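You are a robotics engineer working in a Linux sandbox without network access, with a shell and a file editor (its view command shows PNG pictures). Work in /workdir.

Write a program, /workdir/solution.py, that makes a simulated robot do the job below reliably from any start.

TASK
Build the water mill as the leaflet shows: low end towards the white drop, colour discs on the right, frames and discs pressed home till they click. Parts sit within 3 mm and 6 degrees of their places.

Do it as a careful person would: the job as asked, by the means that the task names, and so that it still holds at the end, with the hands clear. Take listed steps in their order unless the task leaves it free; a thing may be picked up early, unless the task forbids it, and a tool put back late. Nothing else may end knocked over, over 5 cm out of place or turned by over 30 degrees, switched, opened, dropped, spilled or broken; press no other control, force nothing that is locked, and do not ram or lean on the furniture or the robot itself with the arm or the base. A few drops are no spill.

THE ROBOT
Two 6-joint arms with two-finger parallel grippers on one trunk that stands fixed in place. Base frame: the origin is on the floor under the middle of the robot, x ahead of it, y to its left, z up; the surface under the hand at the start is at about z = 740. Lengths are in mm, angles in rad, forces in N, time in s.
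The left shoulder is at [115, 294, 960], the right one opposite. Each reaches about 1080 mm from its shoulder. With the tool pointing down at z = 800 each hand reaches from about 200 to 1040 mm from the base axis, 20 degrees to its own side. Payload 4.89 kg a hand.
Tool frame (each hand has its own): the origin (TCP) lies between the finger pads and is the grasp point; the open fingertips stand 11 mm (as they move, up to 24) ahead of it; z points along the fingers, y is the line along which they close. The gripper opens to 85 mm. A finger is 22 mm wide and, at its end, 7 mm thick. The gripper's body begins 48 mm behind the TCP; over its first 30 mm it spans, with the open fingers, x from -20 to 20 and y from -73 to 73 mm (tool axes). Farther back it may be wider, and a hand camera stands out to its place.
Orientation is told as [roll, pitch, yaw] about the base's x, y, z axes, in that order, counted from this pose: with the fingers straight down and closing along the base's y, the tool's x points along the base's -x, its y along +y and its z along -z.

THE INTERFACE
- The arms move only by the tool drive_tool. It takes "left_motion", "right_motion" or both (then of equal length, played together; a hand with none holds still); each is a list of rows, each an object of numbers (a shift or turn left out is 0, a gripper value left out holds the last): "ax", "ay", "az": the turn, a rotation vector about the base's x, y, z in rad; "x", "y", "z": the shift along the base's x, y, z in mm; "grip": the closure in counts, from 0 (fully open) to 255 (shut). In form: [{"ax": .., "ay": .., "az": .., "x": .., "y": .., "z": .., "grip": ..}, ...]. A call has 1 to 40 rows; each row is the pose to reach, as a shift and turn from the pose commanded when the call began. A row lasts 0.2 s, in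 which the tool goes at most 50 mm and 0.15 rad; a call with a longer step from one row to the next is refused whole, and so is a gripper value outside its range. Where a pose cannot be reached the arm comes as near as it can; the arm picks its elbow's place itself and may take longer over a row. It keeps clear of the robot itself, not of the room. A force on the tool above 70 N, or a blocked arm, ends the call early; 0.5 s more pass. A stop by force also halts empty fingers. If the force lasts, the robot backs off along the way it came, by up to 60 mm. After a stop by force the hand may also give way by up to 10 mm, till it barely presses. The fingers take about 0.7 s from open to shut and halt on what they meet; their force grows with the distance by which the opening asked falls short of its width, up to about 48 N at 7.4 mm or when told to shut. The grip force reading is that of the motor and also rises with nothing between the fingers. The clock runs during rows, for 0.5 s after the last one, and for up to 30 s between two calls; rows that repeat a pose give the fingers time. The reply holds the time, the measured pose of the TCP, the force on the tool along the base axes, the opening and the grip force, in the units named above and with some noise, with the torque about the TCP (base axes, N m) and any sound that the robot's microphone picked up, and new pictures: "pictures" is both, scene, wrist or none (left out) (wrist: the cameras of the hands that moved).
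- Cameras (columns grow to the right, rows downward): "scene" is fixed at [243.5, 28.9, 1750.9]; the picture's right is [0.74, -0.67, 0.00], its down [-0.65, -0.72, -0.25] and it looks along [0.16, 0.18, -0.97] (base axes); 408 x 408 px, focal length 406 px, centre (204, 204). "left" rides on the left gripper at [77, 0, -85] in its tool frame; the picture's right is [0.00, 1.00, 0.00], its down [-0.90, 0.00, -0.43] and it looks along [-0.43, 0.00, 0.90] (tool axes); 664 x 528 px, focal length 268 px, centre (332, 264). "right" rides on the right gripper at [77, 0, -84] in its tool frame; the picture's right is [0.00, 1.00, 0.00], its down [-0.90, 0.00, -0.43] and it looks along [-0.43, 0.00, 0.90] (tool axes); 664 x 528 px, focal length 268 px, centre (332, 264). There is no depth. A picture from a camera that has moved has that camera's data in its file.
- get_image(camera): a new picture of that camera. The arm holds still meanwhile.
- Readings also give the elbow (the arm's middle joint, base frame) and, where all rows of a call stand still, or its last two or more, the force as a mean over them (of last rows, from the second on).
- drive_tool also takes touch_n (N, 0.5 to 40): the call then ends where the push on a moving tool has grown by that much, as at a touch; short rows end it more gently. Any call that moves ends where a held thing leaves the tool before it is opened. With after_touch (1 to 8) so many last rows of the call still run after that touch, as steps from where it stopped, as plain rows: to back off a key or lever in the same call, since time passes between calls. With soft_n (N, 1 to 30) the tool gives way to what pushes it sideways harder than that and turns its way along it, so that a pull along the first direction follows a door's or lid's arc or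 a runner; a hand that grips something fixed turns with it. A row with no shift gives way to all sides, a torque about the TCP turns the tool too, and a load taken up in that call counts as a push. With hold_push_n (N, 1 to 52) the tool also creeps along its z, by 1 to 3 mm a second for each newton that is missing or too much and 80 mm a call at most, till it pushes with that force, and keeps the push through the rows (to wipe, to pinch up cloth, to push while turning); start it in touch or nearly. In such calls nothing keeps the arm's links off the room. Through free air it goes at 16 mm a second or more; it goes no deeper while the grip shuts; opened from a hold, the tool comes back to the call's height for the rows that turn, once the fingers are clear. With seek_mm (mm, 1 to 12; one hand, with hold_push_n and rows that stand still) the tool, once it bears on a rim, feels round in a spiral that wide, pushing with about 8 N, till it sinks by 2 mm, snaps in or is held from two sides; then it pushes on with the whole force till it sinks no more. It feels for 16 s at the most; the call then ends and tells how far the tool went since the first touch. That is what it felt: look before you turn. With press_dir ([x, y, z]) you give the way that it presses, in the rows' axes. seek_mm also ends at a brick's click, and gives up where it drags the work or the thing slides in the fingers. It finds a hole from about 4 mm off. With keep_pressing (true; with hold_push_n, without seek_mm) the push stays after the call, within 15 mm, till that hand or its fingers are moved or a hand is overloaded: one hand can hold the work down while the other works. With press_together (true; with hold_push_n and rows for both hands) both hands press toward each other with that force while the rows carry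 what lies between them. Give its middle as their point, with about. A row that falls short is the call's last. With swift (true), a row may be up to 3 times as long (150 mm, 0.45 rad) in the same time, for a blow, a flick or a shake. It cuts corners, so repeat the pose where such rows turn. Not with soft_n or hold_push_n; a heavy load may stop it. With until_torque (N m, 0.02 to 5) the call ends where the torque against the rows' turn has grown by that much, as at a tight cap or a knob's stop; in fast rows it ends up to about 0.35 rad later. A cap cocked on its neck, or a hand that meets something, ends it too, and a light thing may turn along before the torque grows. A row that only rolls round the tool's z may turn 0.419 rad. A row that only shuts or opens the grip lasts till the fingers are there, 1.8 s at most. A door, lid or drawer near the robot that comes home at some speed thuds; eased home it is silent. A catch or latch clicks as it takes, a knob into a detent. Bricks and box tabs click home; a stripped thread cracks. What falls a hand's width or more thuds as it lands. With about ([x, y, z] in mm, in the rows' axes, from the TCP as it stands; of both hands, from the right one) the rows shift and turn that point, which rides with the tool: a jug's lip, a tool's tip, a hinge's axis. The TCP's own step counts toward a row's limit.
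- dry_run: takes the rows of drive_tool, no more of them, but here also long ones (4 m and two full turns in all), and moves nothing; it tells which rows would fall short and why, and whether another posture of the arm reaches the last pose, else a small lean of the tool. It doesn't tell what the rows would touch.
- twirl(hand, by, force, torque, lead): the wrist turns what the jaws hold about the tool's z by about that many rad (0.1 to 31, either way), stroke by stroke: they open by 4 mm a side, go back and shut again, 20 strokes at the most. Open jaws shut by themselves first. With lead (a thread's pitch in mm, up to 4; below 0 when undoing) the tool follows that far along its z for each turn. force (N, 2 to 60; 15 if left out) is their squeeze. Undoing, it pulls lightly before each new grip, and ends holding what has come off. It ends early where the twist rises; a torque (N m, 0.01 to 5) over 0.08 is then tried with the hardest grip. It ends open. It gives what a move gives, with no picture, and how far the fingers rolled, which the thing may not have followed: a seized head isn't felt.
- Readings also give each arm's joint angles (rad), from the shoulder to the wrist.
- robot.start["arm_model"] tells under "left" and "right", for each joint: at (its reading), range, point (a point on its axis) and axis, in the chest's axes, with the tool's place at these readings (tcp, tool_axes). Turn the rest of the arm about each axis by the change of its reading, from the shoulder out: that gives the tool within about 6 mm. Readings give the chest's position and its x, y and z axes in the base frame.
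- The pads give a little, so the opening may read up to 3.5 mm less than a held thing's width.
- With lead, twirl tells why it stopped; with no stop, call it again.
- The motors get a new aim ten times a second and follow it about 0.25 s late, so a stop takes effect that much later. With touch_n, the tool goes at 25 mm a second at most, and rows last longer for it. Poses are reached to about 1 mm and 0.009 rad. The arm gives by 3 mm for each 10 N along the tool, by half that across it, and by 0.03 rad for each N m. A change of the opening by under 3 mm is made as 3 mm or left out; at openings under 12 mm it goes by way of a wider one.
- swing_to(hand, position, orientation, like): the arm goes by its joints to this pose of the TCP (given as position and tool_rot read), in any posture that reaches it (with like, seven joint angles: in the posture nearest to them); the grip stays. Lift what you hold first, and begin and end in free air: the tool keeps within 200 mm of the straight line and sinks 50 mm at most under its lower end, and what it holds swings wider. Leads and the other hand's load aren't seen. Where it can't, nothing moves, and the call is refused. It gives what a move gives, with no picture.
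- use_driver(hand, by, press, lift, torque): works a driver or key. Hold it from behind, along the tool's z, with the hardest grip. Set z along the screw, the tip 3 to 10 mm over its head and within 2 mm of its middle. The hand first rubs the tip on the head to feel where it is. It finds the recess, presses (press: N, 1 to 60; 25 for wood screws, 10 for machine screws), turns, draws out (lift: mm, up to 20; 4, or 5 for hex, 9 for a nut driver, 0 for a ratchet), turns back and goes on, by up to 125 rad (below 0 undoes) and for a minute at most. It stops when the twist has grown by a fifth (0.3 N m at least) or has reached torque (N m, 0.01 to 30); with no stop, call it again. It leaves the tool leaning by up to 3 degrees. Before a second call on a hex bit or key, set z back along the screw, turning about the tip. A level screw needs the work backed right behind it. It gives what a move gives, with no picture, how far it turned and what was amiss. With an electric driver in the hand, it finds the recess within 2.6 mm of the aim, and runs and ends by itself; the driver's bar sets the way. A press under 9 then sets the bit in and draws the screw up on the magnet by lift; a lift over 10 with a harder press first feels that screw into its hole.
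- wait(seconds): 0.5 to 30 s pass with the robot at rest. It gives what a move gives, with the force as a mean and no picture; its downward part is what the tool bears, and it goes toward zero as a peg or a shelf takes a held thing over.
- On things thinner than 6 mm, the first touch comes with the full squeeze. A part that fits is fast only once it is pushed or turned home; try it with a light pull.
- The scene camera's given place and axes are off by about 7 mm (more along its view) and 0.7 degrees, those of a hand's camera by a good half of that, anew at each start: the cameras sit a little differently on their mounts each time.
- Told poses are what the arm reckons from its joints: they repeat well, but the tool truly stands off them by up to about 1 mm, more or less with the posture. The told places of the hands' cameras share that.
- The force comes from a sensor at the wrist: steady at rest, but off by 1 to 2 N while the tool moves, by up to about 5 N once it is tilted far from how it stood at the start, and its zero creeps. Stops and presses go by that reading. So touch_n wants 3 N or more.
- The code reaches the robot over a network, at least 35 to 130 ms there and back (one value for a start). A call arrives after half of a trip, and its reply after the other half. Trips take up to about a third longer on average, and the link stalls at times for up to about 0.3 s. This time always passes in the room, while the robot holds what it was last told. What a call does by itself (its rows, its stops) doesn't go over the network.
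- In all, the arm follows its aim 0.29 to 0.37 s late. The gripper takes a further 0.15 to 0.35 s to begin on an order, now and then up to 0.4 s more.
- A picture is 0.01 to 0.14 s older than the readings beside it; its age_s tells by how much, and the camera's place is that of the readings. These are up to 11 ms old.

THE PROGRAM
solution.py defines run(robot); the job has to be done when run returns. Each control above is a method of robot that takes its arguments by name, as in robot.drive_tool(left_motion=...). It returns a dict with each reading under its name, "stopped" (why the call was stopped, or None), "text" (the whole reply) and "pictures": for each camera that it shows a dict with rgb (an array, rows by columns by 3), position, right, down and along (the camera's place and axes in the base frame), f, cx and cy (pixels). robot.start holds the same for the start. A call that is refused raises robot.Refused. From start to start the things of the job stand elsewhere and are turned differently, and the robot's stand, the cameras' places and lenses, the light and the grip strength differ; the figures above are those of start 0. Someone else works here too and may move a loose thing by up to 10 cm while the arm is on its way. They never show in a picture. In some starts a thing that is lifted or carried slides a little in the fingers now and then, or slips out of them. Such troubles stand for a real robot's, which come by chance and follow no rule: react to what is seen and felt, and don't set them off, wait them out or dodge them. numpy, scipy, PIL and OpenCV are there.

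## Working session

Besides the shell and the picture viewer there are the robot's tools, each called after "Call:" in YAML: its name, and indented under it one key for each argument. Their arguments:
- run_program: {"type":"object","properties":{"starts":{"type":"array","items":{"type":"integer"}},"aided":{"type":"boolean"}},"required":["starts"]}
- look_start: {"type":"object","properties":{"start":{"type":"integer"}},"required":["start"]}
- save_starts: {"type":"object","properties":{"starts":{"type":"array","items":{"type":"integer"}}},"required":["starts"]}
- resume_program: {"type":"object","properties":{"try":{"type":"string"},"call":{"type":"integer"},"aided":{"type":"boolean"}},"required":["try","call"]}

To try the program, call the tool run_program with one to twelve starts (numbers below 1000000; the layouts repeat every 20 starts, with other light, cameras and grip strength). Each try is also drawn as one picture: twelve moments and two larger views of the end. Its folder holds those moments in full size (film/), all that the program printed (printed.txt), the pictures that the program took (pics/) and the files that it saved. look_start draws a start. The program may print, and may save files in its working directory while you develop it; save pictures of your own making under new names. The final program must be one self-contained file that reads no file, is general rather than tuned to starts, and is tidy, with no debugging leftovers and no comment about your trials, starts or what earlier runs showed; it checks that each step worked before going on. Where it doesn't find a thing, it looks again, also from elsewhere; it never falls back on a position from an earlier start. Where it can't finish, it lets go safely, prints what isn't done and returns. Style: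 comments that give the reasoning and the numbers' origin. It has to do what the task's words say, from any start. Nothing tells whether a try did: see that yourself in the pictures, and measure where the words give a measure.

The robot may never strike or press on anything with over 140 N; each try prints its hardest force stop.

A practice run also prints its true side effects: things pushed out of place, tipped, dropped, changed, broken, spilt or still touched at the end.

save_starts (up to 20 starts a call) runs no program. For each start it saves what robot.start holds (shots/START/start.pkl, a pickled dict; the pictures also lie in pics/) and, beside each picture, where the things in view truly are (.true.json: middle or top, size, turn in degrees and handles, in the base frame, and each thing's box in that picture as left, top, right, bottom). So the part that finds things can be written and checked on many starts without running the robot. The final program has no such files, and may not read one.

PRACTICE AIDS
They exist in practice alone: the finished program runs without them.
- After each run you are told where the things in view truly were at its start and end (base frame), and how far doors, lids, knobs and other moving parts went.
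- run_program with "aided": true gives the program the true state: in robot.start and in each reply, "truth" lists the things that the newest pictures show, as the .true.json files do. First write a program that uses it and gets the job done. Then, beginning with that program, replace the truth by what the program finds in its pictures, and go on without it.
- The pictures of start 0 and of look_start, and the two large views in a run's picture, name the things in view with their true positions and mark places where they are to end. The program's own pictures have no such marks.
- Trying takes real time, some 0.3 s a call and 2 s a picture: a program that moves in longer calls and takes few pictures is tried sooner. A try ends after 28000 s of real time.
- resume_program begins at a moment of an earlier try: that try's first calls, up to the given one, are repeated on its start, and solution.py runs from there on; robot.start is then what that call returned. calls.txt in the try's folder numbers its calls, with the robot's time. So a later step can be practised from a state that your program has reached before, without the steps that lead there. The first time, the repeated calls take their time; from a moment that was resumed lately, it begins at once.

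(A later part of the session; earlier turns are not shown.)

```bash
cd /workdir && cat src/40_arms.py
```

```text
# ---------------------------------------------------------------------- arms

DOWN = pose(axes=np.diag([-1.0, 1.0, -1.0]))    # the tool at roll = pitch = yaw = 0
# The hand camera in the tool's axes, from the robot's description.
CAMERA = pose((77, 0, -85), np.array([[0, 1, 0], [-0.9018, 0, -0.4321], [-0.4321, 0, 0.9018]]).T)
FULL_OPENING = 85.0
# A hand stops only where its elbow and wrist are 0.38 rad from straight, and elbow and last joint 0.26 and
# 0.07 rad short of the ends of their ranges. To get from one such pose to the next, they may go nearer.
LEAST_BEND, MOST_BEND, MOST_ROLL, LEEWAY = 0.376, 2.606, 2.98, 0.12


def tip_ahead(opening):
    """How far the fingertips stand ahead of the TCP: they swing on 55.5 mm links."""
    return -31 + np.sqrt(55.5 ** 2 - (opening / 2 - 6.5) ** 2)


def give(T, force):
    """How far beyond what it rests on the tool has to aim, to press with a force.

    The arm gives more along the tool than across it; the mm for each newton are
    measured ones, with the pads and the wrist's turn.
    """
    return 0.26 * force + 0.2 * (force @ T[:3, 2]) * T[:3, 2]


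def leaning(lean, towards, spin=0.0):
    """A tool that points down, leaning by some degrees towards a heading.

    With no spin its camera is on the lower side and it closes level.
    """
    return spun("z", towards) @ spun("y", -lean) @ spun("z", spin) @ DOWN


def posture(side, T, leeway):
    """Joint angles and balls (x, y, z, radius) of an arm for a tool pose; None if it is out of reach.

    The link lengths are those of robot.start["arm_model"]; the elbow is up.
    `side` is -1 for the left arm and 1 for the right.
    """
    base, z = np.array([60, -420 * side, 960.0]), T[:3, 2]
    wrist = T[:3, 3] - 241.8 * z
    x, y = (wrist - base)[:2]
    if np.hypot(x, y) < 200:
        return None
    yaw = np.arctan2(y, x) - side * np.arcsin(134 / np.hypot(x, y))
    ahead = np.array([np.cos(yaw), np.sin(yaw), 0])
    left = np.array([-ahead[1], ahead[0], 0])
    inward, link = side * left, unit(np.cross(z, left))
    bend = wrist - 100 * link
    forearm_end = bend - 127 * inward
    x, y = (forearm_end - base) @ ahead, forearm_end[2] - base[2]
    q3 = np.arccos(np.clip((x * x + y * y - 425 ** 2 - 392 ** 2) / (2 * 425 * 392), -1, 1))
    q6 = side * np.arctan2(link @ T[:3, 1], -link @ T[:3, 0])
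    if max(LEAST_BEND - q3, q3 - MOST_BEND, 3 * (abs(q6) - MOST_ROLL)) > leeway or \
            abs(z @ left) > np.cos(LEAST_BEND - leeway):
        return None
    q2 = np.arctan2(x, y) - np.arctan2(392 * np.sin(q3), 425 + 392 * np.cos(q3))
    q4 = np.pi / 2 + q2 + q3 - np.arctan2(link @ ahead, link[2])
    angles = np.array([side * yaw, q2, q3, (q4 + 1.3) % (2 * np.pi) - 1.3, np.arccos(z @ inward), q6])
    elbow = base + 425 * (np.sin(q2) * ahead + np.cos(q2) * UP)
    # The links feel nothing of what they meet, so these radii are 4 to 5 mm more than those measured by touch.
    forearm = unit(forearm_end - elbow - 7 * inward)
    links = [(base + 138 * inward, elbow + 138 * inward, 62, 7),
             (elbow + 27 * inward, elbow + 147 * inward, 65, 3),
             (elbow + 7 * inward, forearm_end + 11 * forearm, 63, 11),
             (forearm_end - 10 * inward, bend, 49, 4),
             (bend - 25 * link, wrist, 44, 4),
             (wrist - 28 * z, wrist + 150 * z, 43, 6)]
    balls = [np.insert(np.linspace(a, b, count), 3, radius, axis=1) for a, b, radius, count in links]
    return angles, np.vstack(balls)


def gripper_balls(T, opening):
    """Balls that cover the gripper and its camera."""
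    half, tip = opening / 2, tip_ahead(opening)
    balls = [(0, 0, -70, 30), (77, 0, -85, 20), (50, 0, -100, 18)]
    for s in (-1, 1):
        balls += [(x, s * (half + 3.5), tip - back, 4) for x in (-7.5, 7.5) for back in (4, 14)]
        balls += [(x, s * (half + 7), tip - 27, 8) for x in (-5, 5)]
        balls += [(0, s * (half + 13), tip - 43, 15), (0, s * (half / 2 + 33), -42, 17),
                  (0, s * (half / 6 + 47), -62, 20)]
    balls = np.array(balls)
    return np.c_[apply(T, balls[:, :3]), balls[:, 3]]


def skin_balls(shape, T):
    return np.insert(apply(T, shape.skin), 3, 1, axis=1)


class Hand:
    """What is known of one hand: measured pose T, commanded pose `aim`, its load."""

    def __init__(self, name, reply):
        self.name, self.side = name, -1 if name == "left" else 1
        self.cast, self.mount = colour_cast([reply["pictures"][name]]), np.eye(4)
        self.load, self.hold, self.width, self.parting = None, None, None, None
        self.read(reply)
        self.aim, self.samples, self.last_in_reach = self.T, 1, self.T
        self.caution = 0.0      # added to the arm's radii once it has touched something

    def read(self, reply):
        axes = Rotation.from_euler("xyz", reply[self.name + "_tool_rot"]).as_matrix()
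        self.T = pose(reply[self.name + "_position"], axes) @ DOWN
        self.force = np.array(reply[self.name + "_ft_force"])
        self.opening = reply[self.name + "_opening"]

    def track(self, sent):
        """Keeps `aim` up to date; `sent` is None if the robot changed it by itself.

        Rows count from the commanded pose, which is not told. The measured pose
        scatters round it by up to 1 mm, so free readings are averaged in.
        """
        if posture(self.side, self.aim, LEEWAY):
            self.last_in_reach = self.aim
        if sent is None:
            self.aim, self.samples = self.T, 1
            return
        self.aim = sent
        distance, angle = gap(self.T, sent)
        if distance < 2 and angle < 0.015 and norm(self.force) < 6:
            self.samples = min(self.samples + 1, 8)
            self.aim = blend(sent, self.T, 1 / self.samples)

    def carry(self, thing):
        """Notes how a thing sits in the fingers; None when it has been let go."""
        self.load, self.hold = thing, thing and inv(self.T) @ thing.T

    def fingers(self):
        tip, half = tip_ahead(self.opening), self.opening / 2
        pads = [(box(-12, 12, s * (half - 1), s * (half + 12), tip - 60, tip + 1), "dark", None) for s in (-1, 1)]
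        return Thing(Shape("fingers", pads), self.T)

    def pads(self):
        """The dark inner faces of the fingers; only their far and end edges show sharply."""
        tip, pieces = tip_ahead(self.opening), []
        outline = [(-11, tip - 32), (-11, tip - 2.5), (-8.5, tip), (8, tip), (8, tip - 32)]
        for side in (-1, 1):
            y = side * self.opening / 2
            pieces += [(prism(outline, 1, y, y + 0.1 * side), "dark", 0),
                       (box(7, 9, y - 0.5, y + 0.5, tip - 33, tip + 1), "dark", None),
                       (box(-12, 9, y - 0.5, y + 0.5, tip - 33, tip - 31), "dark", None)]
        return Thing(Shape("pads", pieces, "dark", spacing=1.0), self.T)

    def can_follow(self, poses):
        """Whether no joint jumps along a path, as it would past the end of its range."""
        arms = [posture(self.side, T, LEEWAY) for T in poses]
        return None not in arms and np.abs(np.diff([angles for angles, _ in arms], axis=0)).max() < 0.7

    def balls(self, T, opening=None, laden=True, leeway=0.0):
        """The balls of arm, gripper and load at a pose; None if it is out of reach."""
        arm = posture(self.side, T, leeway)
        if arm is None:
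            return None
        balls = [arm[1] + (0, 0, 0, self.caution), gripper_balls(T, self.opening if opening is None else opening)]
        if laden and self.load:
            balls.append(skin_balls(self.load.shape, T @ self.hold))
        return np.vstack(balls)


def blend(A, B, share):
    """The pose a share of the way from A to B."""
    axes = turn(share * turn_of(B[:3, :3] @ A[:3, :3].T)) @ A[:3, :3]
    return pose(A[:3, 3] + share * (B[:3, 3] - A[:3, 3]), axes)


def line(A, B, pace=40.0, swing=0.13):
    """Rows straight from A to B, of at most `pace` mm and `swing` rad each."""
    distance, angle = gap(A, B)
    count = max(1, int(np.ceil(max(distance / pace, angle / swing))))
    return [blend(A, B, (k + 1) / count) for k in range(count)]


def sweep(A, B, extra_turns, pace):
    """Rows from A to B that tip the tool's z the short way and roll it either way."""
    across = np.cross(A[:3, 2], B[:3, 2])
    tilt = unit(across) * np.arctan2(norm(across), A[:3, 2] @ B[:3, 2])
    roll = turn_of((turn(tilt) @ A[:3, :3]).T @ B[:3, :3])[2]
    roll -= extra_turns * 2 * np.pi * np.sign(roll)
    count = max(1, int(np.ceil(max(gap(A, B)[0] / pace, np.hypot(norm(tilt), roll) / 0.14))))
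    return [pose(A[:3, 3] + t * (B[:3, 3] - A[:3, 3]), turn(t * tilt) @ A[:3, :3] @ turn([0, 0, t * roll]))
            for t in np.arange(1, count + 1) / count]


def room_between(a, b):
    """The least distance between two sets of balls."""
    return (norm(a[:, None, :3] - b[:, :3], axis=2) - a[:, 3:] - b[:, 3]).min()


class Obstacles:
    """Convex blocks and balls, to measure an arm's distance from."""

    def __init__(self, blocks, balls=None):
        self.blocks, self.planes, self.balls = blocks, np.vstack(blocks), balls
        self.starts = np.cumsum([0] + [len(block) for block in blocks[:-1]])

    def distance(self, balls):
        """The least distance of some balls; -inf for None, a pose out of reach."""
        if balls is None:
            return -np.inf
        heights = balls[:, :3] @ self.planes[:, :3].T + self.planes[:, 3]
        least = (np.maximum.reduceat(heights, self.starts, axis=1) - balls[:, 3:]).min()
        return least if self.balls is None else min(least, room_between(balls, self.balls))

    def let_pass(self, stations, margin, ends=(np.inf, np.inf)):
        """Whether balls that move through some stations keep a margin all the way.

        At the two ends they need only keep `ends`, and a quarter more for each mm
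        further on. No step is so long that they could jump a thin wall.
        """
        if any(balls is None for balls in stations):
            return False
        lengths = [norm(b - a, axis=1).max() + 1e-3 for a, b in zip(stations, stations[1:])]
        marks, gone = np.r_[0, np.cumsum(lengths)], 0.0
        while gone < marks[-1]:
            k = np.searchsorted(marks, gone, side="right") - 1
            balls = stations[k] + (gone - marks[k]) / lengths[k] * (stations[k + 1] - stations[k])
            needed = min(margin, ends[0] + gone / 4, ends[1] + (marks[-1] - gone) / 4)
            spare = self.distance(balls) - needed
            if spare < -1:
                return False
            gone += max(spare, 4.0)
        return True


class Rig:
    """Moves the hands, keeping them clear of the room, the things and each other."""

    MARGIN = 12.0   # kept free on the way; the arms cut corners by a few mm

    def __init__(self, robot):
        self.robot = robot
        self.left, self.right = Hand("left", robot.start), Hand("right", robot.start)
        self.things, self.room, self.clicks = [], [], 0

    def other(self, hand):
        return self.right if hand is self.left else self.left

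    def obstacles(self, hand, ignore=()):
        blocks = list(self.room)
        for thing in self.things:
            if thing is not hand.load and thing not in ignore:
                blocks += thing.blocks()
        other = self.other(hand)
        balls = other.balls(other.T, laden=False, leeway=LEEWAY)
        return Obstacles(blocks, np.array([[*other.T[:3, 3], 250.0]]) if balls is None else balls)

    def rows(self, hand, poses, grip=None):
        rows, turned = [], np.zeros(3)
        for T in poses:
            # Past half a turn, the rotation vector has to go on growing rather than flip.
            short = turn_of(T[:3, :3] @ hand.aim[:3, :3].T)
            turned = min(short, short - 2 * np.pi * unit(short), key=lambda v: norm(v - turned))
            values = np.r_[T[:3, 3] - hand.aim[:3, 3], turned]
            rows.append(dict(zip(("x", "y", "z", "ax", "ay", "az"), map(float, values))))
            if grip is not None:
                rows[-1]["grip"] = int(round(255 * (1 - np.clip(grip / FULL_OPENING, 0, 1))))
        return rows

    def drive(self, paths, grip=None, **options):
        """Plays poses for one or both hands ({hand: poses}); `grip` is an opening."""
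        motions = {hand.name + "_motion": self.rows(hand, poses, grip) for hand, poses in paths.items()}
        try:
            reply = self.robot.drive_tool(**motions, **options)
        except self.robot.Refused as refusal:
            raise Trouble(f"a move was refused: {refusal}")
        for hand in (self.left, self.right):
            hand.read(reply)
        self.clicks += any(sound in str(reply.get("heard")) for sound in ("snap", "click"))
        for hand, poses in paths.items():
            # Only a force holds a hand far off its aim.
            astray = gap(hand.T, poses[-1])[0] > 8 and norm(hand.force) < 8
            own = astray or reply["stopped"] or "out of reach" in reply["text"]
            hand.track(None if own else poses[-1])
            if "blocked" in str(reply["stopped"]) or "leant on" in reply["text"]:
                hand.caution = min(hand.caution + 5, 15)
        for hand in (hand for hand in paths if hand.load):
            load = hand.load
            load.T = hand.T @ hand.hold
            if "left the tool" in str(reply["stopped"]) or hand.opening < hand.width - 5:
                self.things.remove(load)
                hand.carry(None)
                raise Trouble(f"the {load.shape.name} has left the fingers")
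        return reply

    def follow(self, hand, poses, grip=None):
        """Plays a path through free air, and makes sure that the hand arrived."""
        for first in range(0, len(poses), 20):
            part = poses[first:first + 20]
            reply = self.drive({hand: part}, grip)
            if reply["stopped"] or gap(hand.T, part[-1])[0] > 6:
                hand.track(None)
                raise Trouble(f"the {hand.name} hand fell short: {reply['stopped'] or 'out of reach'}")

    def slide(self, hand, goal, pace=20.0):
        """Goes straight to a pose close by, on a way that the caller knows to be free."""
        self.follow(hand, line(hand.aim, goal, pace) + [goal])

    def feel(self, hand, goal, force, pace=5.0):
        """Goes straight towards a pose until it touches with a force; tells if it did."""
        poses = line(hand.aim, goal, max(pace, gap(hand.aim, goal)[0] / 38))
        return bool(self.drive({hand: poses}, touch_n=force)["stopped"])

    def grip(self, hand, opening):
        self.drive({hand: [hand.aim] * 2}, opening)

    def reachable(self, hand, poses):
        """Asks the robot, which also knows where it would meet itself."""
        some = poses[::-1][::len(poses) // 30 + 1][::-1]
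        try:
            text = self.robot.dry_run(**{hand.name + "_motion": self.rows(hand, some)})["text"]
        except self.robot.Refused:
            return False
        return "short" not in text

    def routes(self, hand, goal, opening, leeway):
        """Clear paths to a pose that go up, across and down; the lower and straighter ones first."""
        start, obstacles = hand.aim, self.obstacles(hand)
        pace = 35.0 if hand.load else 48.0

        def room(T):
            return obstacles.distance(hand.balls(T, opening, leeway=leeway))

        def passes(poses, *limits):
            return obstacles.let_pass([hand.balls(T, opening, leeway=leeway) for T in poses], *limits)

        if obstacles.distance(hand.balls(goal, opening)) < 0:
            return
        # Straight down, the hand may pass as close to things as it ends; straight up, it goes as it came.
        close = min(room(start), 0), min(room(goal), 3)
        top, levels = max(start[2, 3], goal[2, 3]), [(start, goal)]
        rises = [(top + more - start[2, 3], top + more - goal[2, 3])
                 for more in (0, 15, 30, 45, 60, 80, 100, 125, 150, 180, 230)]
        # Far out the arm cannot get as high as close by, so the way across may have to slope.
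        for first, last in rises + [(50, 0), (0, 50), (50, 50), (110, 0), (0, 110)]:
            A, B = shift(z=first) @ start, shift(z=last) @ goal
            if passes([start] + line(start, A), close[0]) and passes([B] + line(B, goal), close[1]):
                levels.append((A, B))
        # Without a straight way, go by a place nearer to the robot.
        middle = (start[:2, 3] + goal[:2, 3]) / 2
        for via, (A, B), extra_turns in itertools.product(
                (None, middle - [90, 0], (480, -120 * hand.side), (380, -250 * hand.side)), levels, (0, 1)):
            across = sweep(A, B, extra_turns, pace)
            if via is not None:
                across = detour(A, across, np.r_[via, max(A[2, 3], B[2, 3])], pace)
            # The arm lags by a row or two, so it waits at the corners.
            up = line(start, A, pace) + [A, A] if A[2, 3] > start[2, 3] + 1 else []
            down = [B, B] + line(B, goal, pace) if B[2, 3] > goal[2, 3] + 1 else []
            path = up + across + down + [goal]
            if passes([A] + across, self.MARGIN, (room(A), room(B))) and hand.can_follow([start] + path):
                yield path

    def travel(self, hand, goal, opening=None):
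        """Goes to a pose by a clear path, if need be with another opening; tells whether there was one."""
        if not posture(hand.side, hand.aim, LEEWAY):    # a short move has taken it to the edge of its reach
            self.slide(hand, hand.last_in_reach)
        paths = itertools.chain(self.routes(hand, goal, opening, 0.0), self.routes(hand, goal, opening, LEEWAY))
        for path in itertools.islice(paths, 4):
            if self.reachable(hand, path):
                if opening is not None and opening < hand.opening - 3:      # the path has no room for more
                    self.grip(hand, opening)
                self.follow(hand, path, opening)
                return True
        return False

    def work_free(self, hand):
        """Takes a hemmed-in hand up and aside, each step to where it and its load have the most room."""
        obstacles, path = self.obstacles(hand), [hand.aim]
        steps = [shift(*10 * unit((x, y, 1))) for x, y in itertools.product((0, -1, 1, -3, 3), repeat=2)]

        def room(T):
            return obstacles.distance(hand.balls(T, leeway=LEEWAY))

        while room(path[-1]) < self.MARGIN and len(path) < 16:
            path.append(max((S @ path[-1] for S in steps), key=lambda T: room(T) + 0.3 * T[2, 3]))
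        if len(path) > 1:
            self.follow(hand, path[1:] + path[-1:])

    def look(self, hand):
        picture = self.robot.get_image(camera=hand.name)["pictures"][hand.name]
        view = View(picture, hand.cast, hand.mount)
        view.hiders, view.pads = [self.left.fingers(), self.right.fingers()], hand.pads()
        return view

    def look_at(self, hand, point, sights):
        """A view of a point from the first sight (heading, elevation, distance) in reach."""
        obstacles = self.obstacles(hand)
        for (towards, elevation, distance), roll in itertools.product(sights, (0, 35, -35)):
            # The point goes 12 degrees off the picture's middle, away from the fingers.
            sight = spun("z", towards) @ spun("y", 90 + elevation) @ spun("z", roll + 90)
            camera = shift(*point) @ sight @ shift(z=-distance) @ spun("x", -12)
            T = camera @ inv(CAMERA)
            if obstacles.distance(hand.balls(T, FULL_OPENING)) > self.MARGIN and self.travel(hand, T):
                if hand.opening < FULL_OPENING - 5:     # open fingers hide least
                    self.grip(hand, FULL_OPENING)
                return self.look(hand)
        return None


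def detour(start, poses, via, pace):
    """The turns of a path, played along two straight legs through a place."""
    corners = np.array([start[:3, 3], via, poses[-1][:3, 3]])
    lengths = np.r_[0, np.cumsum(norm(np.diff(corners, axis=0), axis=1))]
    poses, count = [start] + poses, max(len(poses), int(np.ceil(lengths[-1] / pace)))
    path = []
    for t in np.arange(1, count + 1) / count:
        k = min(int(t * (len(poses) - 1)), len(poses) - 2)
        axes = blend(poses[k], poses[k + 1], t * (len(poses) - 1) - k)[:3, :3]
        path.append(pose([np.interp(t * lengths[-1], lengths, c) for c in corners.T], axes))
    return path
```

```bash
cd /workdir && cat dev/mock.py && cat dev/x3.py && cat dev/hooks.py
```

```text
# offline reach check: perfect robot, true things
exec(open('/workdir/dev/lib.py').read())
_fit=fit
def fit(views,*a,**k): return _fit(views,*a,**k) if views else None
class Fake:
    class Refused(Exception): pass
    def __init__(s,st): s.start=st
class Mock(Job):
    def reachable(s,hand,poses): return True
    def drive(s,paths,grip=None,**o):
        for h,p in paths.items():
            if not h.can_follow([h.aim]+list(p)): s.log.append('!follow')
            if h.load: s.high=max(s.high,max(apply(T@h.hold,h.load.shape.skin)[:,2].min() for T in p)-TABLE)
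            for T in p:
                b=h.balls(T,laden=False,leeway=0.3)
                for k,pl in true_room(s.n).items(): s.least[k]=min(s.least.get(k,999),Obstacles([pl]).distance(b))
            h.T=h.aim=p[-1]; s.rowcount+=len(p)
            if grip is not None: h.opening=grip if grip or not s.width else s.width
            if h.load: h.load.T=h.T@h.hold
        s.clicks+=1
        return {'stopped':None}
    def look(s,h): return 1
    def measure(s,h,*a,**k): pass
    def refind(s,v,t): return True
    def misplaced(s,*a): return False
    def fit_mill(s,*a): return True
    def look_round(s,p,d,c=3,u=None):
        v=super().look_round(p,d,c,u); s.log.append(f'v{len(v)}'); return []
    def examine(s,shape,p,f): s.log.append('turned'); s.things.append(s.cur); s.cur.T=righted(shape,s.cur.T); return s.cur
    def usable(s,hand,thing,grips,T=None):
        for g in super().usable(hand,thing,grips,T):
            if T is None: s.width=g[0].width
            yield g
    def take(s,hand,thing,grips,*a):
        s.cur=thing; s.high=0
        g=super().take(hand,thing,grips,*a); s.width=0; s.log.append(('R' if hand is s.right else '')+(f'g{s.place.grips.index(g)}' if g in s.place.grips else f'spare(w{g.width})' if g else 'none')); return g
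    def fit_in(s,*a): super().fit_in(*a); s.log.append(f'h{s.high:.0f}')
    def feel(s,h,goal,force,*a):
        s.drive({h:[shift(z=5*(force==4))@goal]}); return a==(1.5,)
    def poke(s,hand,p,w,t):
        s.clicks=0; T=super().poke(hand,p,w,t); s.log.append('-' if T is None else f'{hand.name[0]}{np.degrees(np.arccos(-T[2,2])):.0f}'); return T
EDGE=[250,400,400,400,350,300,550,250,250,300,400,400,300,400,500,450,350,200,300,200]
OY=[-561,-561,-361,-361,-561,-561,-511,-511,-561,-561,-561,-361,-511,-361,-361,-411,-511,-461,-561,-561]
LEAF=[(482,-2),(482,-3),(490,1),(447,1),(475,4),(474,0),(459,-3),(480,0),(458,3),(470,-4),(457,4),(469,-2),(458,-10),(413,11),(417,12),(448,0),(443,0),(438,6),(461,-10),(434,10)]
def true_room(n):
    e,oy=EDGE[n],OY[n]
    return {'wall':block(y0=oy+1162),'back':block(x0=e+700),'counter':block(x0=e+85,y1=oy+271,z1=910),'oven':block(x0=e+262,y1=oy+203,z1=1175),'handle':block(x0=e+227,y1=oy+180,z0=1138,z1=1158)}
def truth(n):
    out={}
    for f in glob.glob(f'/workdir/shots/{n}/pics/*.true.json'):
        for t in json.load(open(f))['things']: out[(t['name'],tuple(t['centre']))]=t
    return list(out.values())
def setup(n):
    st=pickle.load(open(f'/workdir/shots/{n}/start.pkl','rb')); j=Mock(Fake(st)); j.log=[]; j.width=0; j.rowcount=0; j.high=0
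    for t in true_things(truth(n)):
        if t.shape is DISC: t.T=shift(*t.place)
        j.things.append(t)
    fr=sorted(j.loose(FRAME),key=lambda t:t.place[1])
    if sum(t.shape is TRAY for t in j.things)<2: j.things.append(Thing(TRAY,fr[0].T@shift(-47,-35,-9)))
    j.basin=[t for t in j.things if t.shape is BASIN][0]; j.mill=[j.basin]
    for t in j.things:
        if t.shape is TRAY: j.trays[1 if t.place[1]>j.basin.place[1] else -1]=t
    for t in j.loose(WHEEL): t.T=shift(*t.place)@spun('z',heading(j.trays[-1].T))@shift(y=9)
    j.things+=[Thing(STANDS[t.shape],t.T) for t in j.loose(WHEEL,HOPPER)]+[Thing(RACK,fr[0].T@shift(y=28.5))]
    j.furnish([sheet(EDGE[n]+LEAF[n][0]-12,j.basin.place[1],LEAF[n][1])]); j.n=n; j.least={}; return j
def do(j,place):
    j.place=place; j.log.append('|')
    while not j.is_done(place): j.build(place)
if __name__=='__main__':
    for n in map(int,sys.argv[1:]) if sys.argv[1:] else range(20):
        j=setup(n); t0=time.time()
        if j.missing(): j.log.append(f'(missing {len(j.missing())})')
        try:
            j.park(j.right)
            for place in j.places: do(j,place)
            j.log.append('|'); j.look_round(apply(j.basin.T,(0,0,170)),330); j.park(j.left)
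        except Trouble as e: j.log.append(f'FAIL {place.name}: {e!r}')
        print(n,' '.join(j.log).replace(' | ','|'),j.rowcount,f'{time.time()-t0:.0f}s',' '.join(f'{k[:2]}{v:.0f}' for k,v in j.least.items()),flush=True)
def run(robot):
    whole(begin(robot))

# ======== development hooks
import pickle, base64, time, zlib, re
from PIL import Image
import builtins
def print(*a,**k):
    with open('log.txt','a') as f: builtins.print(*a,**k,file=f)
    if a and isinstance(a[0],str) and a[0].startswith(('Setback','Not ','The mill','INJECT','NOTE')): builtins.print(f'#{SPY.n}',*a)
SHAPES={k:s for k,s in list(globals().items()) if isinstance(s,Shape)}
def show(T): return f"{T[:3,3].round(1)} {Rotation.from_matrix(T[:3,:3]).as_euler('xyz',True).round(2)}"
class Spy:
    def __init__(s,robot,n=0): s.r=robot; s.start=robot.start; s.Refused=robot.Refused; s.n=n; s.pic=0; s.last=None
    def __getattr__(s,name):
        f=getattr(s.r,name)
        def call(**kw):
            r=f(**kw); s.n+=1
            if name=='dry_run':
                if VERBOSE>1 or 'short' in r['text']: print(f'#{s.n} dry',r['text'][:300])
            elif name=='get_image': print(f'#{s.n} look',kw['camera']); s.last=r
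            else:
                s.last=r
                for h in('left','right'):
                    if h+'_motion' in kw or name=='wait' and h=='left':
                        o={k:v for k,v in kw.items() if 'motion' not in k}; m=kw.get(h+'_motion',[{}])
                        print(f"#{s.n} t{r['t']} {h[0]} {len(m)}r{'' if 'grip' not in m[0] else ' g%d'%m[0]['grip']} {o or ''} p{r[h+'_position']} F{r[h+'_ft_force']} M{r[h+'_wrist_torque']} o{r[h+'_opening']}",(r['stopped'] or '')[:110],{k:v for k,v in r.items() if 'sound' in k or 'hear' in k} or '')
                if VERBOSE>2: print(r['text'])
            for l in r['text'].split('\n'):
                if name!='dry_run' and not re.match(r'(t|left_.*|right_.*|chest .*|heard|.* joints allow.*|stopped.*|pictures?.*|picture .*):',l) and 'stopped in row' not in l and l.strip(): print('NOTE' if 'leant' in l else 'note',l[:200])
            return r
        return call
def overlay(view,things,others=(),sc=2):
    im=cv2.resize((255*(view.image/255.)**0.8).astype('uint8'),None,fx=sc,fy=sc,interpolation=cv2.INTER_CUBIC)
    for t in things:
        P,n,c,_,s=visible_edges(view,t,[o for o in dict.fromkeys([*things,*others]) if o is not t]+view.hiders); uv=view.project(apply(t.T,P))
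        for p,sl in zip(uv,s):
            q=np.round((p+0.5)*sc-0.5).astype(int); im[q[1]:q[1]+2,q[0]:q[0]+2]=(255,0,255) if sl else (0,255,255)
    return Image.fromarray(im[::-1,::-1].copy())
def freeze(o,memo):
    if isinstance(o,Shape): return ('@shape',[k for k,s in SHAPES.items() if s is o][0])
    if isinstance(o,Spy): return ('@robot',)
    if type(o).__name__=='Place': return ('@place',o.name,freeze(o.thing,memo),0,o.presses)
    if type(o).__name__ in ('Thing','Hand','Job'):
        if id(o) in memo: return ('@ref',id(o))
        memo.add(id(o)); return ('@obj',id(o),type(o).__name__,{k:freeze(v,memo) for k,v in o.__dict__.items()})
    if isinstance(o,(list,tuple)): return [freeze(v,memo) for v in o]
    if isinstance(o,dict): return {k:freeze(v,memo) for k,v in o.items()}
    return o
def thaw(o,memo,robot):
    if isinstance(o,tuple) and o and isinstance(o[0],str) and o[0][0]=='@':
        if o[0]=='@shape': return SHAPES.get(o[1]) or SHAPES[o[1].upper().replace('RACKED_','')]
        if o[0]=='@place':
            if 'L' not in memo: memo['L']={p.name:p for p in leaflet()}
            p=memo['L'][o[1]]; p.thing,p.presses=thaw(o[2],memo,robot),o[4]
            if o[3]: p.thing.fast=True
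            return p
        if o[0]=='@robot': return robot
        if o[0]=='@ref': return memo[o[1]]
        x=memo[o[1]]=object.__new__(globals()[o[2]]); x.fast=False; x.caution=0.0; x.last_in_reach=o[3].get('aim'); x.misses=[]; x.lost=[]; x.searched=[]; x.__dict__.update({k:thaw(v,memo,robot) for k,v in o[3].items()}); return x
    if isinstance(o,list): return [thaw(v,memo,robot) for v in o]
    if isinstance(o,dict): return {k:thaw(v,memo,robot) for k,v in o.items()}
    return o
def checkpoint(job,name):
    pickle.dump((job.robot.n,freeze(job,set())),open(f'cp_{name}.pkl','wb')); print(f'== checkpoint {name} after call {job.robot.n}')
def begin(robot):
    global SPY,JOB
    np.set_printoptions(suppress=True,linewidth=200)
    if STATE:
        n,st=pickle.loads(zlib.decompress(base64.b64decode(STATE))); SPY=Spy(robot,n); JOB=thaw(st,{},SPY)
    else:
        SPY=Spy(robot); JOB=Job(SPY)
    return JOB
_fit,_search,_look=fit,search,Rig.look
QUIET=[0]
def search(view,shape,*a,**k):
    QUIET[0]+=1; r=_search(view,shape,*a,**k); QUIET[0]-=1
    print('   search',shape.name,[(round(float(s),2),t.place.round().tolist(),round(heading(t.T))) for s,t in r[:3]]); return r
def fit(views,bodies,others=(),*a,**k):
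    r=_fit(views,bodies,others,*a,**k)
    if not QUIET[0]:
        for b in bodies: print(f'   fit {b.things[0].shape.name} sup {b.support:.2f} n {b.count} dx {b.x[:3].round(2)} {np.degrees(b.x[3:]).round(2)} -> {show(b.things[0].T)}')
        if k.get('calibrate'): print('   mount',show(r))
        if DRAW: overlay(views[-1],[t for b in bodies for t in b.things],others).save(f'fit_{SPY.n:03d}.jpg',quality=88)
    return r
def look(self,hand):
    v=_look(self,hand)
    if DRAW: pickle.dump((SPY.last['pictures'][hand.name],hand.name,freeze(self,set()),SPY.last.get('truth')),open(f'view_{SPY.n:03d}.pkl','wb'))
    return v
Rig.look=look

import traceback
def guarded(f):
    def run(robot):
        try: f(robot)
        except Exception as e:
            print(''.join(traceback.format_exception(e))); builtins.print(f'after #{SPY.n}, mill {len(JOB.mill)}:',repr(e)[:200])
    return run

_build,_survey=Job.build,Job.survey
def build(self,place):
    checkpoint(self,f'{SPY.n:03d}'); print('=====',place.name,f'cpu {time.process_time():.0f}'); return _build(self,place)
def survey(self):
    if not getattr(self,'was_surveyed',False): _survey(self); self.was_surveyed=True
Job.build,Job.survey=build,survey
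def whole(j):
    try: j.assemble()
    finally: j.finish()

_rec=Bench.recognise
def recognise(self,views,shape,near,former):
    QUIET[0]+=1; t=_rec(self,views,shape,near,former); QUIET[0]-=1
    print('   RECOGNISED',shape.name,len(views),'views near',near.round(),t and show(t.T))
    if t and DRAW:
        W=Image.new('RGB',(664*len(views),528))
        for k,v in enumerate(views): W.paste(overlay(v,[t],self.things,1),(664*k,0))
        W.save(f'rec_{SPY.n:03d}.jpg',quality=88)
    return t
Bench.recognise=recognise
_take=Job.take
def take(self,hand,thing,grips):
    g=_take(self,hand,thing,grips)
    print('   TAKE',thing.shape.name,show(thing.T),g and f'lean in part {np.degrees(np.arccos(-g.T[2,2])):.0f} dir {g.T[:3,2].round(2)} world {(thing.T@g.T)[:3,2].round(2)} w{g.width}')
    return g
Job.take=take
```

```bash
cd /workdir && cat src/20_shapes.py src/55_grips.py
```

```text
# -------------------------------------------------------------------- shapes

class Shape:
    """A solid made of convex pieces, with points sampled along its edges.

    A piece is (corners, colour, radius of its edges); one without a radius hides
    what is behind it, but its edges are not looked for. `blocks` are a few convex
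    hulls that cover the solid, for keeping the arms clear of it. Only a shape
    with a main `colour` can be searched for. A round one has an `axis` (0 to 2).
    """

    def __init__(self, name, pieces, colour=None, blocks=None, spacing=2.5, axis=None):
        self.name, self.colour, self.axis = name, colour, axis
        self.pieces = [corners for corners, _, _ in pieces]
        self.planes = [faces(corners) for corners in self.pieces]
        self.tints = np.array([tint for _, tint, _ in pieces] + ["nothing"])
        self.centres = np.array([corners.mean(0) for corners in self.pieces])
        self.radii = np.array([norm(c - c.mean(0), axis=1).max() for c in self.pieces])
        self.blocks = [faces(corners) for corners in blocks] if blocks else self.planes
        self.corners = np.vstack(self.pieces)
        self.middle = (self.corners.min(0) + self.corners.max(0)) / 2
        self.radius = norm(self.corners - self.middle, axis=1).max()
        if colour:
            self._sample_edges(pieces, spacing)
            self._sample_inside([c for c, tint, radius in pieces if tint == colour and radius is not None])
            self.skin = spread(np.vstack([self.corners, self.points]), 70)
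            # What makes up its patch of colour in a picture: all but a wheel's axle.
            self.patch_tints = (colour, "white") if colour == "pie" else (colour,)
            patch = np.vstack([c for c, tint, _ in pieces if tint in self.patch_tints])
            self.patch_points = np.vstack([spread(patch[ConvexHull(patch).vertices], 32), spread(self.inside, 16)])

    def _sample_edges(self, pieces, spacing):
        rows, colours = [], []
        for k, (corners, colour, radius) in enumerate(pieces):
            if radius is None:
                continue
            hull = ConvexHull(corners)
            for i, j in itertools.product(range(len(hull.simplices)), range(3)):
                other = hull.neighbors[i, j]
                n1, n2 = hull.equations[i, :3], hull.equations[other, :3]
                if other < i or n1 @ n2 > 0.9999:
                    continue
                a, b = corners[np.delete(hull.simplices[i], j)]
                count = max(1, int(norm(b - a) / spacing))
                for t in (np.arange(count) + 0.5) / count:
                    rows.append(np.r_[a + t * (b - a), unit(b - a), n1, n2,
                                      radius * (n1 @ n2 < 0.85), k])
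                    colours.append(colour)
        rows = np.array(rows)
        points, n1, n2, radius = rows[:, :3], rows[:, 6:9], rows[:, 9:12], rows[:, 12:13]
        cosine = (n1 * n2).sum(1, keepdims=True)
        # An edge where two pieces join is no edge of the solid.
        real = np.ones(len(rows), bool)
        for a, b in ((n1, n2), (n2, n1)):
            probe = points + 0.15 * a - 0.1 * unit(b - cosine * a)
            for k, planes in enumerate(self.planes):
                inside = (probe @ planes[:, :3].T + planes[:, 3] < 0).all(1)
                real &= ~inside | (rows[:, 13] == k)
        # A rounded edge is kept as the axis of its rounding.
        self.points = (points - radius * (n1 + n2) / (1 + cosine))[real]
        self.tangents, self.n1, self.n2 = rows[real, 3:6], n1[real], n2[real]
        self.rounding, self.colours = radius[real], np.array(colours)[real]

    def _sample_inside(self, pieces):
        """Points in the solid's main colour, most of them close to its edges."""
        rng = np.random.default_rng(0)
        near_edges = (self.points - 0.7 * unit(self.n1 + self.n2))[self.colours == self.colour]
        corners = np.vstack(pieces)
        between = corners[rng.integers(len(corners), size=(2000, 2))]
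        share = rng.random((2000, 1))
        between = between[:, 0] * share + between[:, 1] * (1 - share)
        solid = np.any([(between @ p[:, :3].T + p[:, 3] < 0).all(1) for p in self.planes], axis=0)
        self.inside = np.vstack([rng.permutation(near_edges)[:70], between[solid][:30]])

    def depth(self, eye, rays, shrink=0.0):
        """For each ray the t at which eye + t * ray first meets the solid, and its colour there."""
        first, piece = np.full(len(rays), np.inf), np.full(len(rays), -1)
        towards = self.centres - eye
        miss = (towards ** 2).sum(1) - (unit(rays) @ towards.T) ** 2
        near = miss < self.radii ** 2
        for k in np.flatnonzero(near.any(0)):
            planes, i = self.planes[k], np.flatnonzero(near[:, k])
            slope = rays[i] @ planes[:, :3].T
            with np.errstate(divide="ignore", invalid="ignore"):
                t = -(planes[:, :3] @ eye + planes[:, 3] + shrink) / slope
            enter = np.where(slope < 0, t, 0).max(1)
            leave = np.where(slope >= 0, t, np.inf).min(1)
            hit = (enter < leave) & (enter < first[i])
            first[i[hit]], piece[i[hit]] = enter[hit], k
        return first, self.tints[piece]


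def ring(outer, inner, low, high, colour, radius):
    """The pieces of a wall between two outlines."""
    return [(prism([outer[i - 1], outer[i], inner[i], inner[i - 1]], 2, low, high), colour, radius)
            for i in range(len(outer))]


def well(centre, outer, inner, low, high, colour):
    """The four walls round a rectangular hole, given by half sizes."""
    (a, b), (c, d) = outer, inner
    walls = [box(-a, a, -b, -d, low, high), box(-a, a, d, b, low, high),
             box(-a, -c, -d, d, low, high), box(c, a, -d, d, low, high)]
    return [(wall + [*centre, 0], colour, 0.3) for wall in walls]


def pan(half_x, half_y, wall, floor, top):
    """Blocks for a floor with a rim; the floor's lies 1.5 mm low, for fingers to work close to it."""
    walls = well((0, 0), (half_x, half_y), (half_x - wall, half_y - wall), 0, top, None)
    return [corners for corners, _, _ in walls] + [box(-half_x, half_x, -half_y, half_y, 0, floor - 1.5)]


# The sizes below were measured on the parts, by fitting these models to close
# pictures from several sides. The mill's axes are the basin's: x runs from the
# white drop to the high end, so "right", seen from the drop, is -y.
SLOT_X, SLOT_Y = 12.0, 52.0         # middles of the two slots
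BASIN_FLOOR, SLOT_FLOOR, SLOT_TOP = 3.0, 8.0, 25.0
DROP_X = -88.0                      # middle of the white drop
FRAME_TOP = 160.0
NOTCHES = [(-52.0, 62.6, 85.0), (18.0, 138.0, FRAME_TOP)]   # x, floor, top; lower one first
RACK_Y = (-28.5, 28.5)
PIN_X, PIN_TOP = 55.0, 174.0
WHEEL_RADIUS, WHEEL_HALF = 38.0, 22.4
AXLE_RADIUS, LONG_END, SHORT_END = 5.0, -78.0, 60.0
DISC_RADIUS, DISC_THICK, DISC_BORE = 24.0, 16.0, 13.0
HOLE_X, COLLAR_X, COLLAR_TOP = 35.0, -25.0, 55.7            # in the bridge
HOPPER_TOP, HOPPER_NECK = 72.0, 17.4
STRAINER_SEAT, TAB_TOP = 56.0, 36.0                         # in the hopper; of the strainer


def basin_shape():
    pieces = [(prism(rounded(113, 98, 23), 2, 0, BASIN_FLOOR), "blue", None)]
    for y in (-SLOT_Y, SLOT_Y):
        pieces += well((SLOT_X, y), (80.8, 11.6), (75.5, 6.4), BASIN_FLOOR, SLOT_TOP, "blue")
    drop = np.vstack([circle(9.2, 16, (-90, 0)), [(-70.3, 0)]])
    pieces.append((prism(drop, 2, BASIN_FLOOR + 0.1, BASIN_FLOOR + 0.4), "white", 0))
    outer, inner = rounded(115, 100, 25), rounded(113, 98, 23)
    pieces += ring(outer, inner, 19, 21, "blue", 0.5) + ring(outer, inner, BASIN_FLOOR, 19, "blue", None)
    blocks = [box(SLOT_X - 81, SLOT_X + 81, y - 12, y + 12, 0, SLOT_TOP) for y in (-SLOT_Y, SLOT_Y)]
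    return Shape("basin", pieces, "blue", blocks + pan(115, 100, 8, BASIN_FLOOR, 21))


def frame_pieces():
    """Origin in the middle of the foot, low end at -x; cut into upright strips."""
    (low_x, low_floor, low), (high_x, high_floor, top) = NOTCHES
    half, bevel = 5.7, 3.6
    a, b, c, d = low_x - half, low_x + half, high_x - half, high_x + half
    strips = [[(-75, low - 4), (-71, low), (a - bevel, low), (a, low - bevel)],
              [(a, low_floor), (b, low_floor)],
              [(b, low - bevel), (b + bevel, low), (-30, low)],
              [(-30, low), (-14, 110)],
              [(-14, top - 2.5), (-11.5, top), (c - bevel, top), (c, top - bevel)],
              [(c, high_floor), (d, high_floor)],
              [(d, top - bevel), (d + bevel, top), (72.5, top), (75, top - 2.5)]]
    pieces = [(prism([(s[0][0], 0), *s, (s[-1][0], 0)], 1, -6, 6), "green", 0.8) for s in strips]
    return pieces + [(prism(circle(3.8, 16, (PIN_X, 0)), 2, top - 1, PIN_TOP), "green", 1.5)]


def wheel_shape():
    """Origin in the middle, the axle along y with its long end at -y."""
    plate, inner = circle(WHEEL_RADIUS, 48), WHEEL_HALF - 3.2
    hub, axle = prism(circle(8, 24), 1, -45, 45), prism(circle(AXLE_RADIUS, 24), 1, LONG_END, SHORT_END)
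    pieces = [(prism(plate, 1, -WHEEL_HALF, -inner), "red", 0.5),
              (prism(plate, 1, inner, WHEEL_HALF), "red", 0.5),
              (prism(circle(WHEEL_RADIUS - 4, 16), 1, 0.5 - inner, inner - 0.5), "red", None),
              (hub, "red", 0.5), (axle, "white", 0.8)]
    blocks = [prism(circle(WHEEL_RADIUS, 12), 1, -WHEEL_HALF, WHEEL_HALF),
              box(-8, 8, LONG_END, SHORT_END, -8, 8)]
    return Shape("wheel", pieces, "red", blocks, spacing=2.0, axis=1)


def disc_shape():
    """Origin in the middle of the back, the coloured face towards +z."""
    pieces = [(prism(circle(DISC_RADIUS, 48), 2, 0, DISC_THICK), "white", 0.8),
              (prism(circle(22, 48), 2, DISC_THICK + 0.2, DISC_THICK + 0.3), "pie", 0)]
    return Shape("disc", pieces, "pie", [prism(circle(DISC_RADIUS, 24), 2, 0, DISC_THICK)], axis=2)


def bridge_shape():
    """Origin between the soles of the rails, the deck towards -x."""
    pieces = [(box(-47, 7, -62, 62, 35.5, 41.5), "yellow", 0.3)]
    for y in (-SLOT_Y, SLOT_Y):
        pieces.append((box(-37, 47, y - 10, y + 10, 0, 18), "yellow", 0.4))
        pieces.append((prism([(-37, 18), (28, 18), (7, 35.5), (-37, 35.5)], 1, y - 5, y + 5), "yellow", None))
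    pieces += well((COLLAR_X, 0), (17, 17), (10.7, 10.7), 41.5, COLLAR_TOP, "yellow")
    return Shape("bridge", pieces, "yellow", spacing=2.0)


def hopper_shape():
    """Origin at the end of the spout, the long side along y. Its inner edges show poorly."""
    rim, skin, inner = (rounded(28 - depth, 50 - depth, 5 - depth) for depth in (0, 0.3, 2))
    funnel = np.vstack([np.insert(rim, 2, 54, axis=1), np.insert(rounded(11.5, 10.6, 1), 2, HOPPER_NECK, axis=1)])
    pieces = ring(rim, skin, 54, HOPPER_TOP, "orange", 1) + ring(skin, inner, 54, HOPPER_TOP, "orange", None)
    spout = box(-10, 10, -10, 10, 0, HOPPER_NECK)
    pieces += [(funnel, "orange", 0), (spout, "orange", None)]
    walls = [corners for corners, _, _ in well((0, 0), (28, 50), (26, 48), 54, HOPPER_TOP, "orange")]
    return Shape("hopper", pieces, "orange", walls + [funnel, spout], spacing=2.0)


def strainer_shape():
    """Origin under the middle of the plate, the long side along y."""
    plate, tab = prism(rounded(24.5, 46.5, 4), 2, 0, 4), box(-13, 13, -7, 7, 4, TAB_TOP)
    holes = [(prism(circle(2, 8, centre), 2, 4.16, 4.2), "hole", 0)
             for centre in itertools.product((-15, -5, 5, 15), (-38, -27, -16, 16, 27, 38))]
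    return Shape("strainer", [(plate, "white", 0.3), (tab, "white", None)] + holes, "white", [plate, tab], spacing=2.0)


def tray_shape():
    outer, inner = rounded(150, 128, 12), rounded(145, 123, 7)
    pieces = ring(outer, inner, 0, 18, "wood", 1.5) + [(prism(inner, 2, 0, 5), "wood", None)]
    return Shape("tray", pieces, "wood", pan(155, 132, 10, 5, 19), spacing=6.0)


BASIN, TRAY, FRAME = basin_shape(), tray_shape(), Shape("frame", frame_pieces(), "green")
WHEEL, DISC, BRIDGE = wheel_shape(), disc_shape(), bridge_shape()
HOPPER, STRAINER = hopper_shape(), strainer_shape()

# The wooden stands on the trays, each in the axes of what it holds.
RACK = Shape("rack", [(box(-84, 84, -49, 49, -4, 16), "wood", None)])
CHOCKS = Shape("chocks", [(box(-24, 24, -30, 30, -42, -33), "wood", None)])
SOCKET = Shape("socket", [(box(-20, 20, -20, 20, -3, 16), "wood", None)])
# In the rack one frame hides the other, so they are sought as one.
FRAME_PAIR = Shape("frames", [(corners + [0, y, 0], *rest) for y in RACK_Y for corners, *rest in frame_pieces()]
                   + [(RACK.corners, "wood", None)], "green")


class Thing:
    """A shape at a pose T.

    `level` tells that it stands as it was laid out, `fast` that it has clicked home.
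    """

    def __init__(self, shape, T, level=True):
        self.shape, self.T, self.level, self.fast = shape, T, level, False

    @property
    def place(self):
        return self.T[:3, 3]

    @property
    def middle(self):
        return apply(self.T, self.shape.middle)

    def blocks(self):
        back = inv(self.T)
        return [planes @ back for planes in self.shape.blocks]


# --------------------------------------------------------- grips and places

class Grip:
    """The tool's pose T in a part's axes, the width held, and the openings to come and go with."""

    def __init__(self, tip, axes, width, opening, parting):
        self.T = shift(*tip) @ axes @ shift(z=-tip_ahead(width))
        self.width, self.opening, self.parting = width, opening, parting

    def balls(self):
        return gripper_balls(self.T, self.opening)


HORNS = ((-1.7, FRAME_TOP, 26.4), (50.2, FRAME_TOP, 51.3), (-67.2, NOTCHES[0][2], 17.3))   # x, top, width


def frame_grips(leans=(55, 50, 45, 40, 35, 30, 25, 62, 70, 80, 90, 12, 0), horns=HORNS[:2]):
    """By a horn beside the upper notch, one finger in the notch.

    The wall behind the rack leaves the wrist no room for a grip by the faces. The
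    front horn is above the frame's centre of mass. Only a finger's last 10 mm are
    thin enough for the notch, and only close to the horn, so the hand is set
    0.85 mm off the horn's middle, 8 mm beyond its top corner. The more the tool
    leans, the further the pads reach down the horn: 12 mm at 55 degrees, the most
    at which it still passes over the other frame. The rest are for fallen frames.
    """
    grips = []
    for (x, top, width), lean, side in itertools.product(horns, leans, (1, -1)):
        axes = leaning(lean, 90 * side)
        # The pads stay off the notch's floor and short of the far face, the holders off the near one.
        lower = np.interp(lean, (55, 66, 105, 135), (3, 6, 6.9, 2.1))
        depth = np.interp(lean, (90, 135), (7.8, -1.2))
        tip = apply(shift(x, -6 * side, top - 2) @ axes, (lower, 0, depth))
        # Between 25 and 45 degrees, a camera on top would see the frame edge on.
        for spin in (180, 0) if lean > 45 else (0, 180):
            grips.append(Grip(tip, axes @ spun("z", spin), width, width + 3.1, width + 3.1))
    return grips


def wheel_grips():
    """By the side plates, the fingertips 4 mm short of the hub."""
    return [Grip(apply(axes, (0, 0, -12)), axes, 2 * WHEEL_HALF, 62, 54)
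            for spin in (0, 180) for lean in (0, 15, -15, 30, -30, 42, -42)
            for axes in [leaning(lean, 0, spin)]]


def disc_grips(leans=(55, 61, 49, 42, 35, 28), side=np.eye(4)):
    """By the rim, the fingers' lowest corners 1 mm above the tray.

    The more the tool leans here, the more upright it is once the disc is turned
    on edge. The camera is on the upper side, where it looks at the face.
    """
    grips = []
    for lean, towards in itertools.product(leans, sorted(range(-90, 270, 15), key=lambda a: abs(a - 90))):
        axes = side @ spun("z", towards) @ shift(2, 0, 1) @ leaning(lean, 0, 180)
        grips.append(Grip(apply(axes, (11, 0, 0)), pose(axes=axes[:3, :3]), 2 * DISC_RADIUS, 64, 60))
    return grips


def block_grips(x, y, floor, towards, width, spare=16):
    """Across an upright block or wall, the fingers' lowest corners just above `floor`."""
    return [Grip((x, y, floor + 11 * abs(np.sin(np.radians(lean)))), leaning(lean, towards, spin),
                 width, width + spare, width + 12)
            for lean in (0, 12, -12, 24, -24, 36, -36, 48, -48, 60, -60) for spin in (0, 180)]


def pinches(point, closing, width):
    """From all round a closing direction (a turn of y), the fingertips 6 mm beyond a point."""
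    return [Grip(apply(shift(*point) @ axes, (0, 0, 6)), axes, width, width + 16, width + 14)
            for angle in range(0, 360, 15) for spin in (0, 180)
            for axes in [closing @ spun("y", angle) @ spun("z", spin)]]


@functools.cache
def spare_grips(shape):
    """Grips that cannot put a part into the mill, but can lift it or hold it for the other hand."""
    x, y, z, both = spun("z", 90), np.eye(4), spun("x", 90), (1, -1)
    spots = {FRAME: [((a, 0, b), y, 12) for a, b in ((57, 70), (0, 18), (57, 18), (-57, 18), (57, 120))],
             WHEEL: [((0, -62, 0), x, 10)] + [((0, s * 35, 0), x, 16) for s in both],       # axle, hubs
             DISC: [(apply(T, (16, 0, 8)), T @ z, DISC_THICK) for a in range(0, 360, 45) for T in [spun("z", a)]],
             BRIDGE: [((a, s * SLOT_Y, 9), y, 20) for s in both for a in (-25, 35)]         # rails
             + [((-20, s * b, 38.5), x, 54) for s in both for b in (0, 50)]                 # deck
             + [((-15, s * 54, 20.75), z, 41.5) for s in both],                             # sides
             HOPPER: [((0, 0, 8), x, 20), ((0, 0, 8), y, 20)] + [((0, s * 38, 62), x, 56) for s in both],
             STRAINER: [((0, 0, 27), y, 14), ((0, 0, 27), x, 26)] + [((0, b, 2), x, 49) for b in (-36, 0, 36)]}
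    grips = [grip for spot in spots[shape] for grip in pinches(*spot)]
    if shape is FRAME:
        grips += frame_grips((105, 120, 135)) + frame_grips((90, 70, 105, 120, 135), HORNS[2:])
        # Last of all by the pin, which the fingers can get at from all round.
        grips += [Grip(apply(shift(PIN_X, 0, FRAME_TOP + 12.5) @ axes, (0, 0, 6)), axes, 7.6, 22, 20)
                  for lean in (90, 70) for towards in range(0, 360, 15) for spin in (0, 180)
                  for axes in [leaning(lean, towards, spin)]]
    elif shape is DISC:
        grips += disc_grips((0, 15)) + disc_grips((45, 55, 30, 0), shift(z=DISC_THICK) @ spun("x", 180))
    itself = Obstacles(shape.blocks)
    return [grip for grip in grips if itself.distance(grip.balls) > -2.5]


def rests(shape):
    """The ways in which a part may be set down on a flat place, the upright one first."""
    if shape is DISC:
        return [np.eye(4)] + [spun("x", 90) @ spun("z", angle) for angle in range(0, 360, 15)]
    if shape is HOPPER:     # it lies on a face of its funnel
        return [spun("x", 53.5), spun("x", -53.5), spun("y", 71.6), spun("y", -71.6)]
    if shape in (BRIDGE, STRAINER):
        return [np.eye(4)] + [spun(axis, angle) for axis in "xy" for angle in (90, -90)]
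    return [np.eye(4)]


class Place:
    """Where a part goes in the mill's axes, and how.

    `goals` are the poses that are all the same to the mill. The part comes from
    the direction `way` and may first meet the mill `entry` mm before its goal.
    """

    def __init__(self, name, shape, grips, goals, entry, way=UP):
        self.name, self.shape, self.grips = name, shape, grips
        self.goals, self.entry, self.way = goals, entry, np.array(way, float)
        self.exit = UP * 45 if self.way @ UP else self.way * 25 + UP * 15     # for the open hand
        self.clicks = shape in (FRAME, DISC)
        self.thing, self.presses = None, 0


def leaflet():
    """The places of the parts, in the leaflet's order."""
    def turns(T, axis, degrees):
        return [T @ spun(axis, angle) for angle in range(0, 360, degrees)]

    slots = [shift(SLOT_X, y, SLOT_FLOOR) for y in (SLOT_Y, -SLOT_Y)]
    axles = [shift(SLOT_X + x, 0, SLOT_FLOOR + floor + AXLE_RADIUS) for x, floor, _ in NOTCHES]
    bridge = shift(SLOT_X + PIN_X - HOLE_X, 0, SLOT_FLOOR + FRAME_TOP)
    hopper = bridge @ shift(COLLAR_X, 0, COLLAR_TOP - HOPPER_NECK)
    places = [Place(f"{which} frame", FRAME, frame_grips(), slots, SLOT_TOP - SLOT_FLOOR)
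              for which in ("first", "second")]
    places += [Place(f"{which} wheel", WHEEL, wheel_grips(), turns(axle, "y", 15), top - floor + 3)
               for which, axle, (_, floor, top) in zip(("lower", "upper"), axles, NOTCHES)]
    places += [Place(f"{which} disc", DISC, disc_grips(),
                     turns(axle @ shift(y=LONG_END + DISC_BORE) @ spun("x", 90), "z", 15), DISC_BORE, (0, -1, 0))
               for which, axle in zip(("lower", "upper"), axles)]
    by_collar = block_grips(COLLAR_X, 0, 43, 0, 34) + block_grips(COLLAR_X, 0, 43, 90, 34)
    by_rim = block_grips(0, 0, HOPPER_TOP - 16, 90, 56)
    for x, y, towards in ((0, 49, 0), (0, -49, 0), (27, 0, 90), (-27, 0, 90)):
        by_rim += block_grips(x, y, HOPPER_TOP - 15, towards, 2)
    by_tab = block_grips(0, 0, TAB_TOP - 22, 0, 14, 20) + block_grips(0, 0, TAB_TOP - 18, 90, 26)
    return places + [
        Place("bridge", BRIDGE, by_collar, [bridge], PIN_TOP - FRAME_TOP),
        Place("hopper", HOPPER, by_rim, turns(hopper, "z", 180), HOPPER_NECK),
        Place("strainer", STRAINER, by_tab, turns(hopper @ shift(z=STRAINER_SEAT), "z", 180),
              HOPPER_TOP - STRAINER_SEAT)]
```

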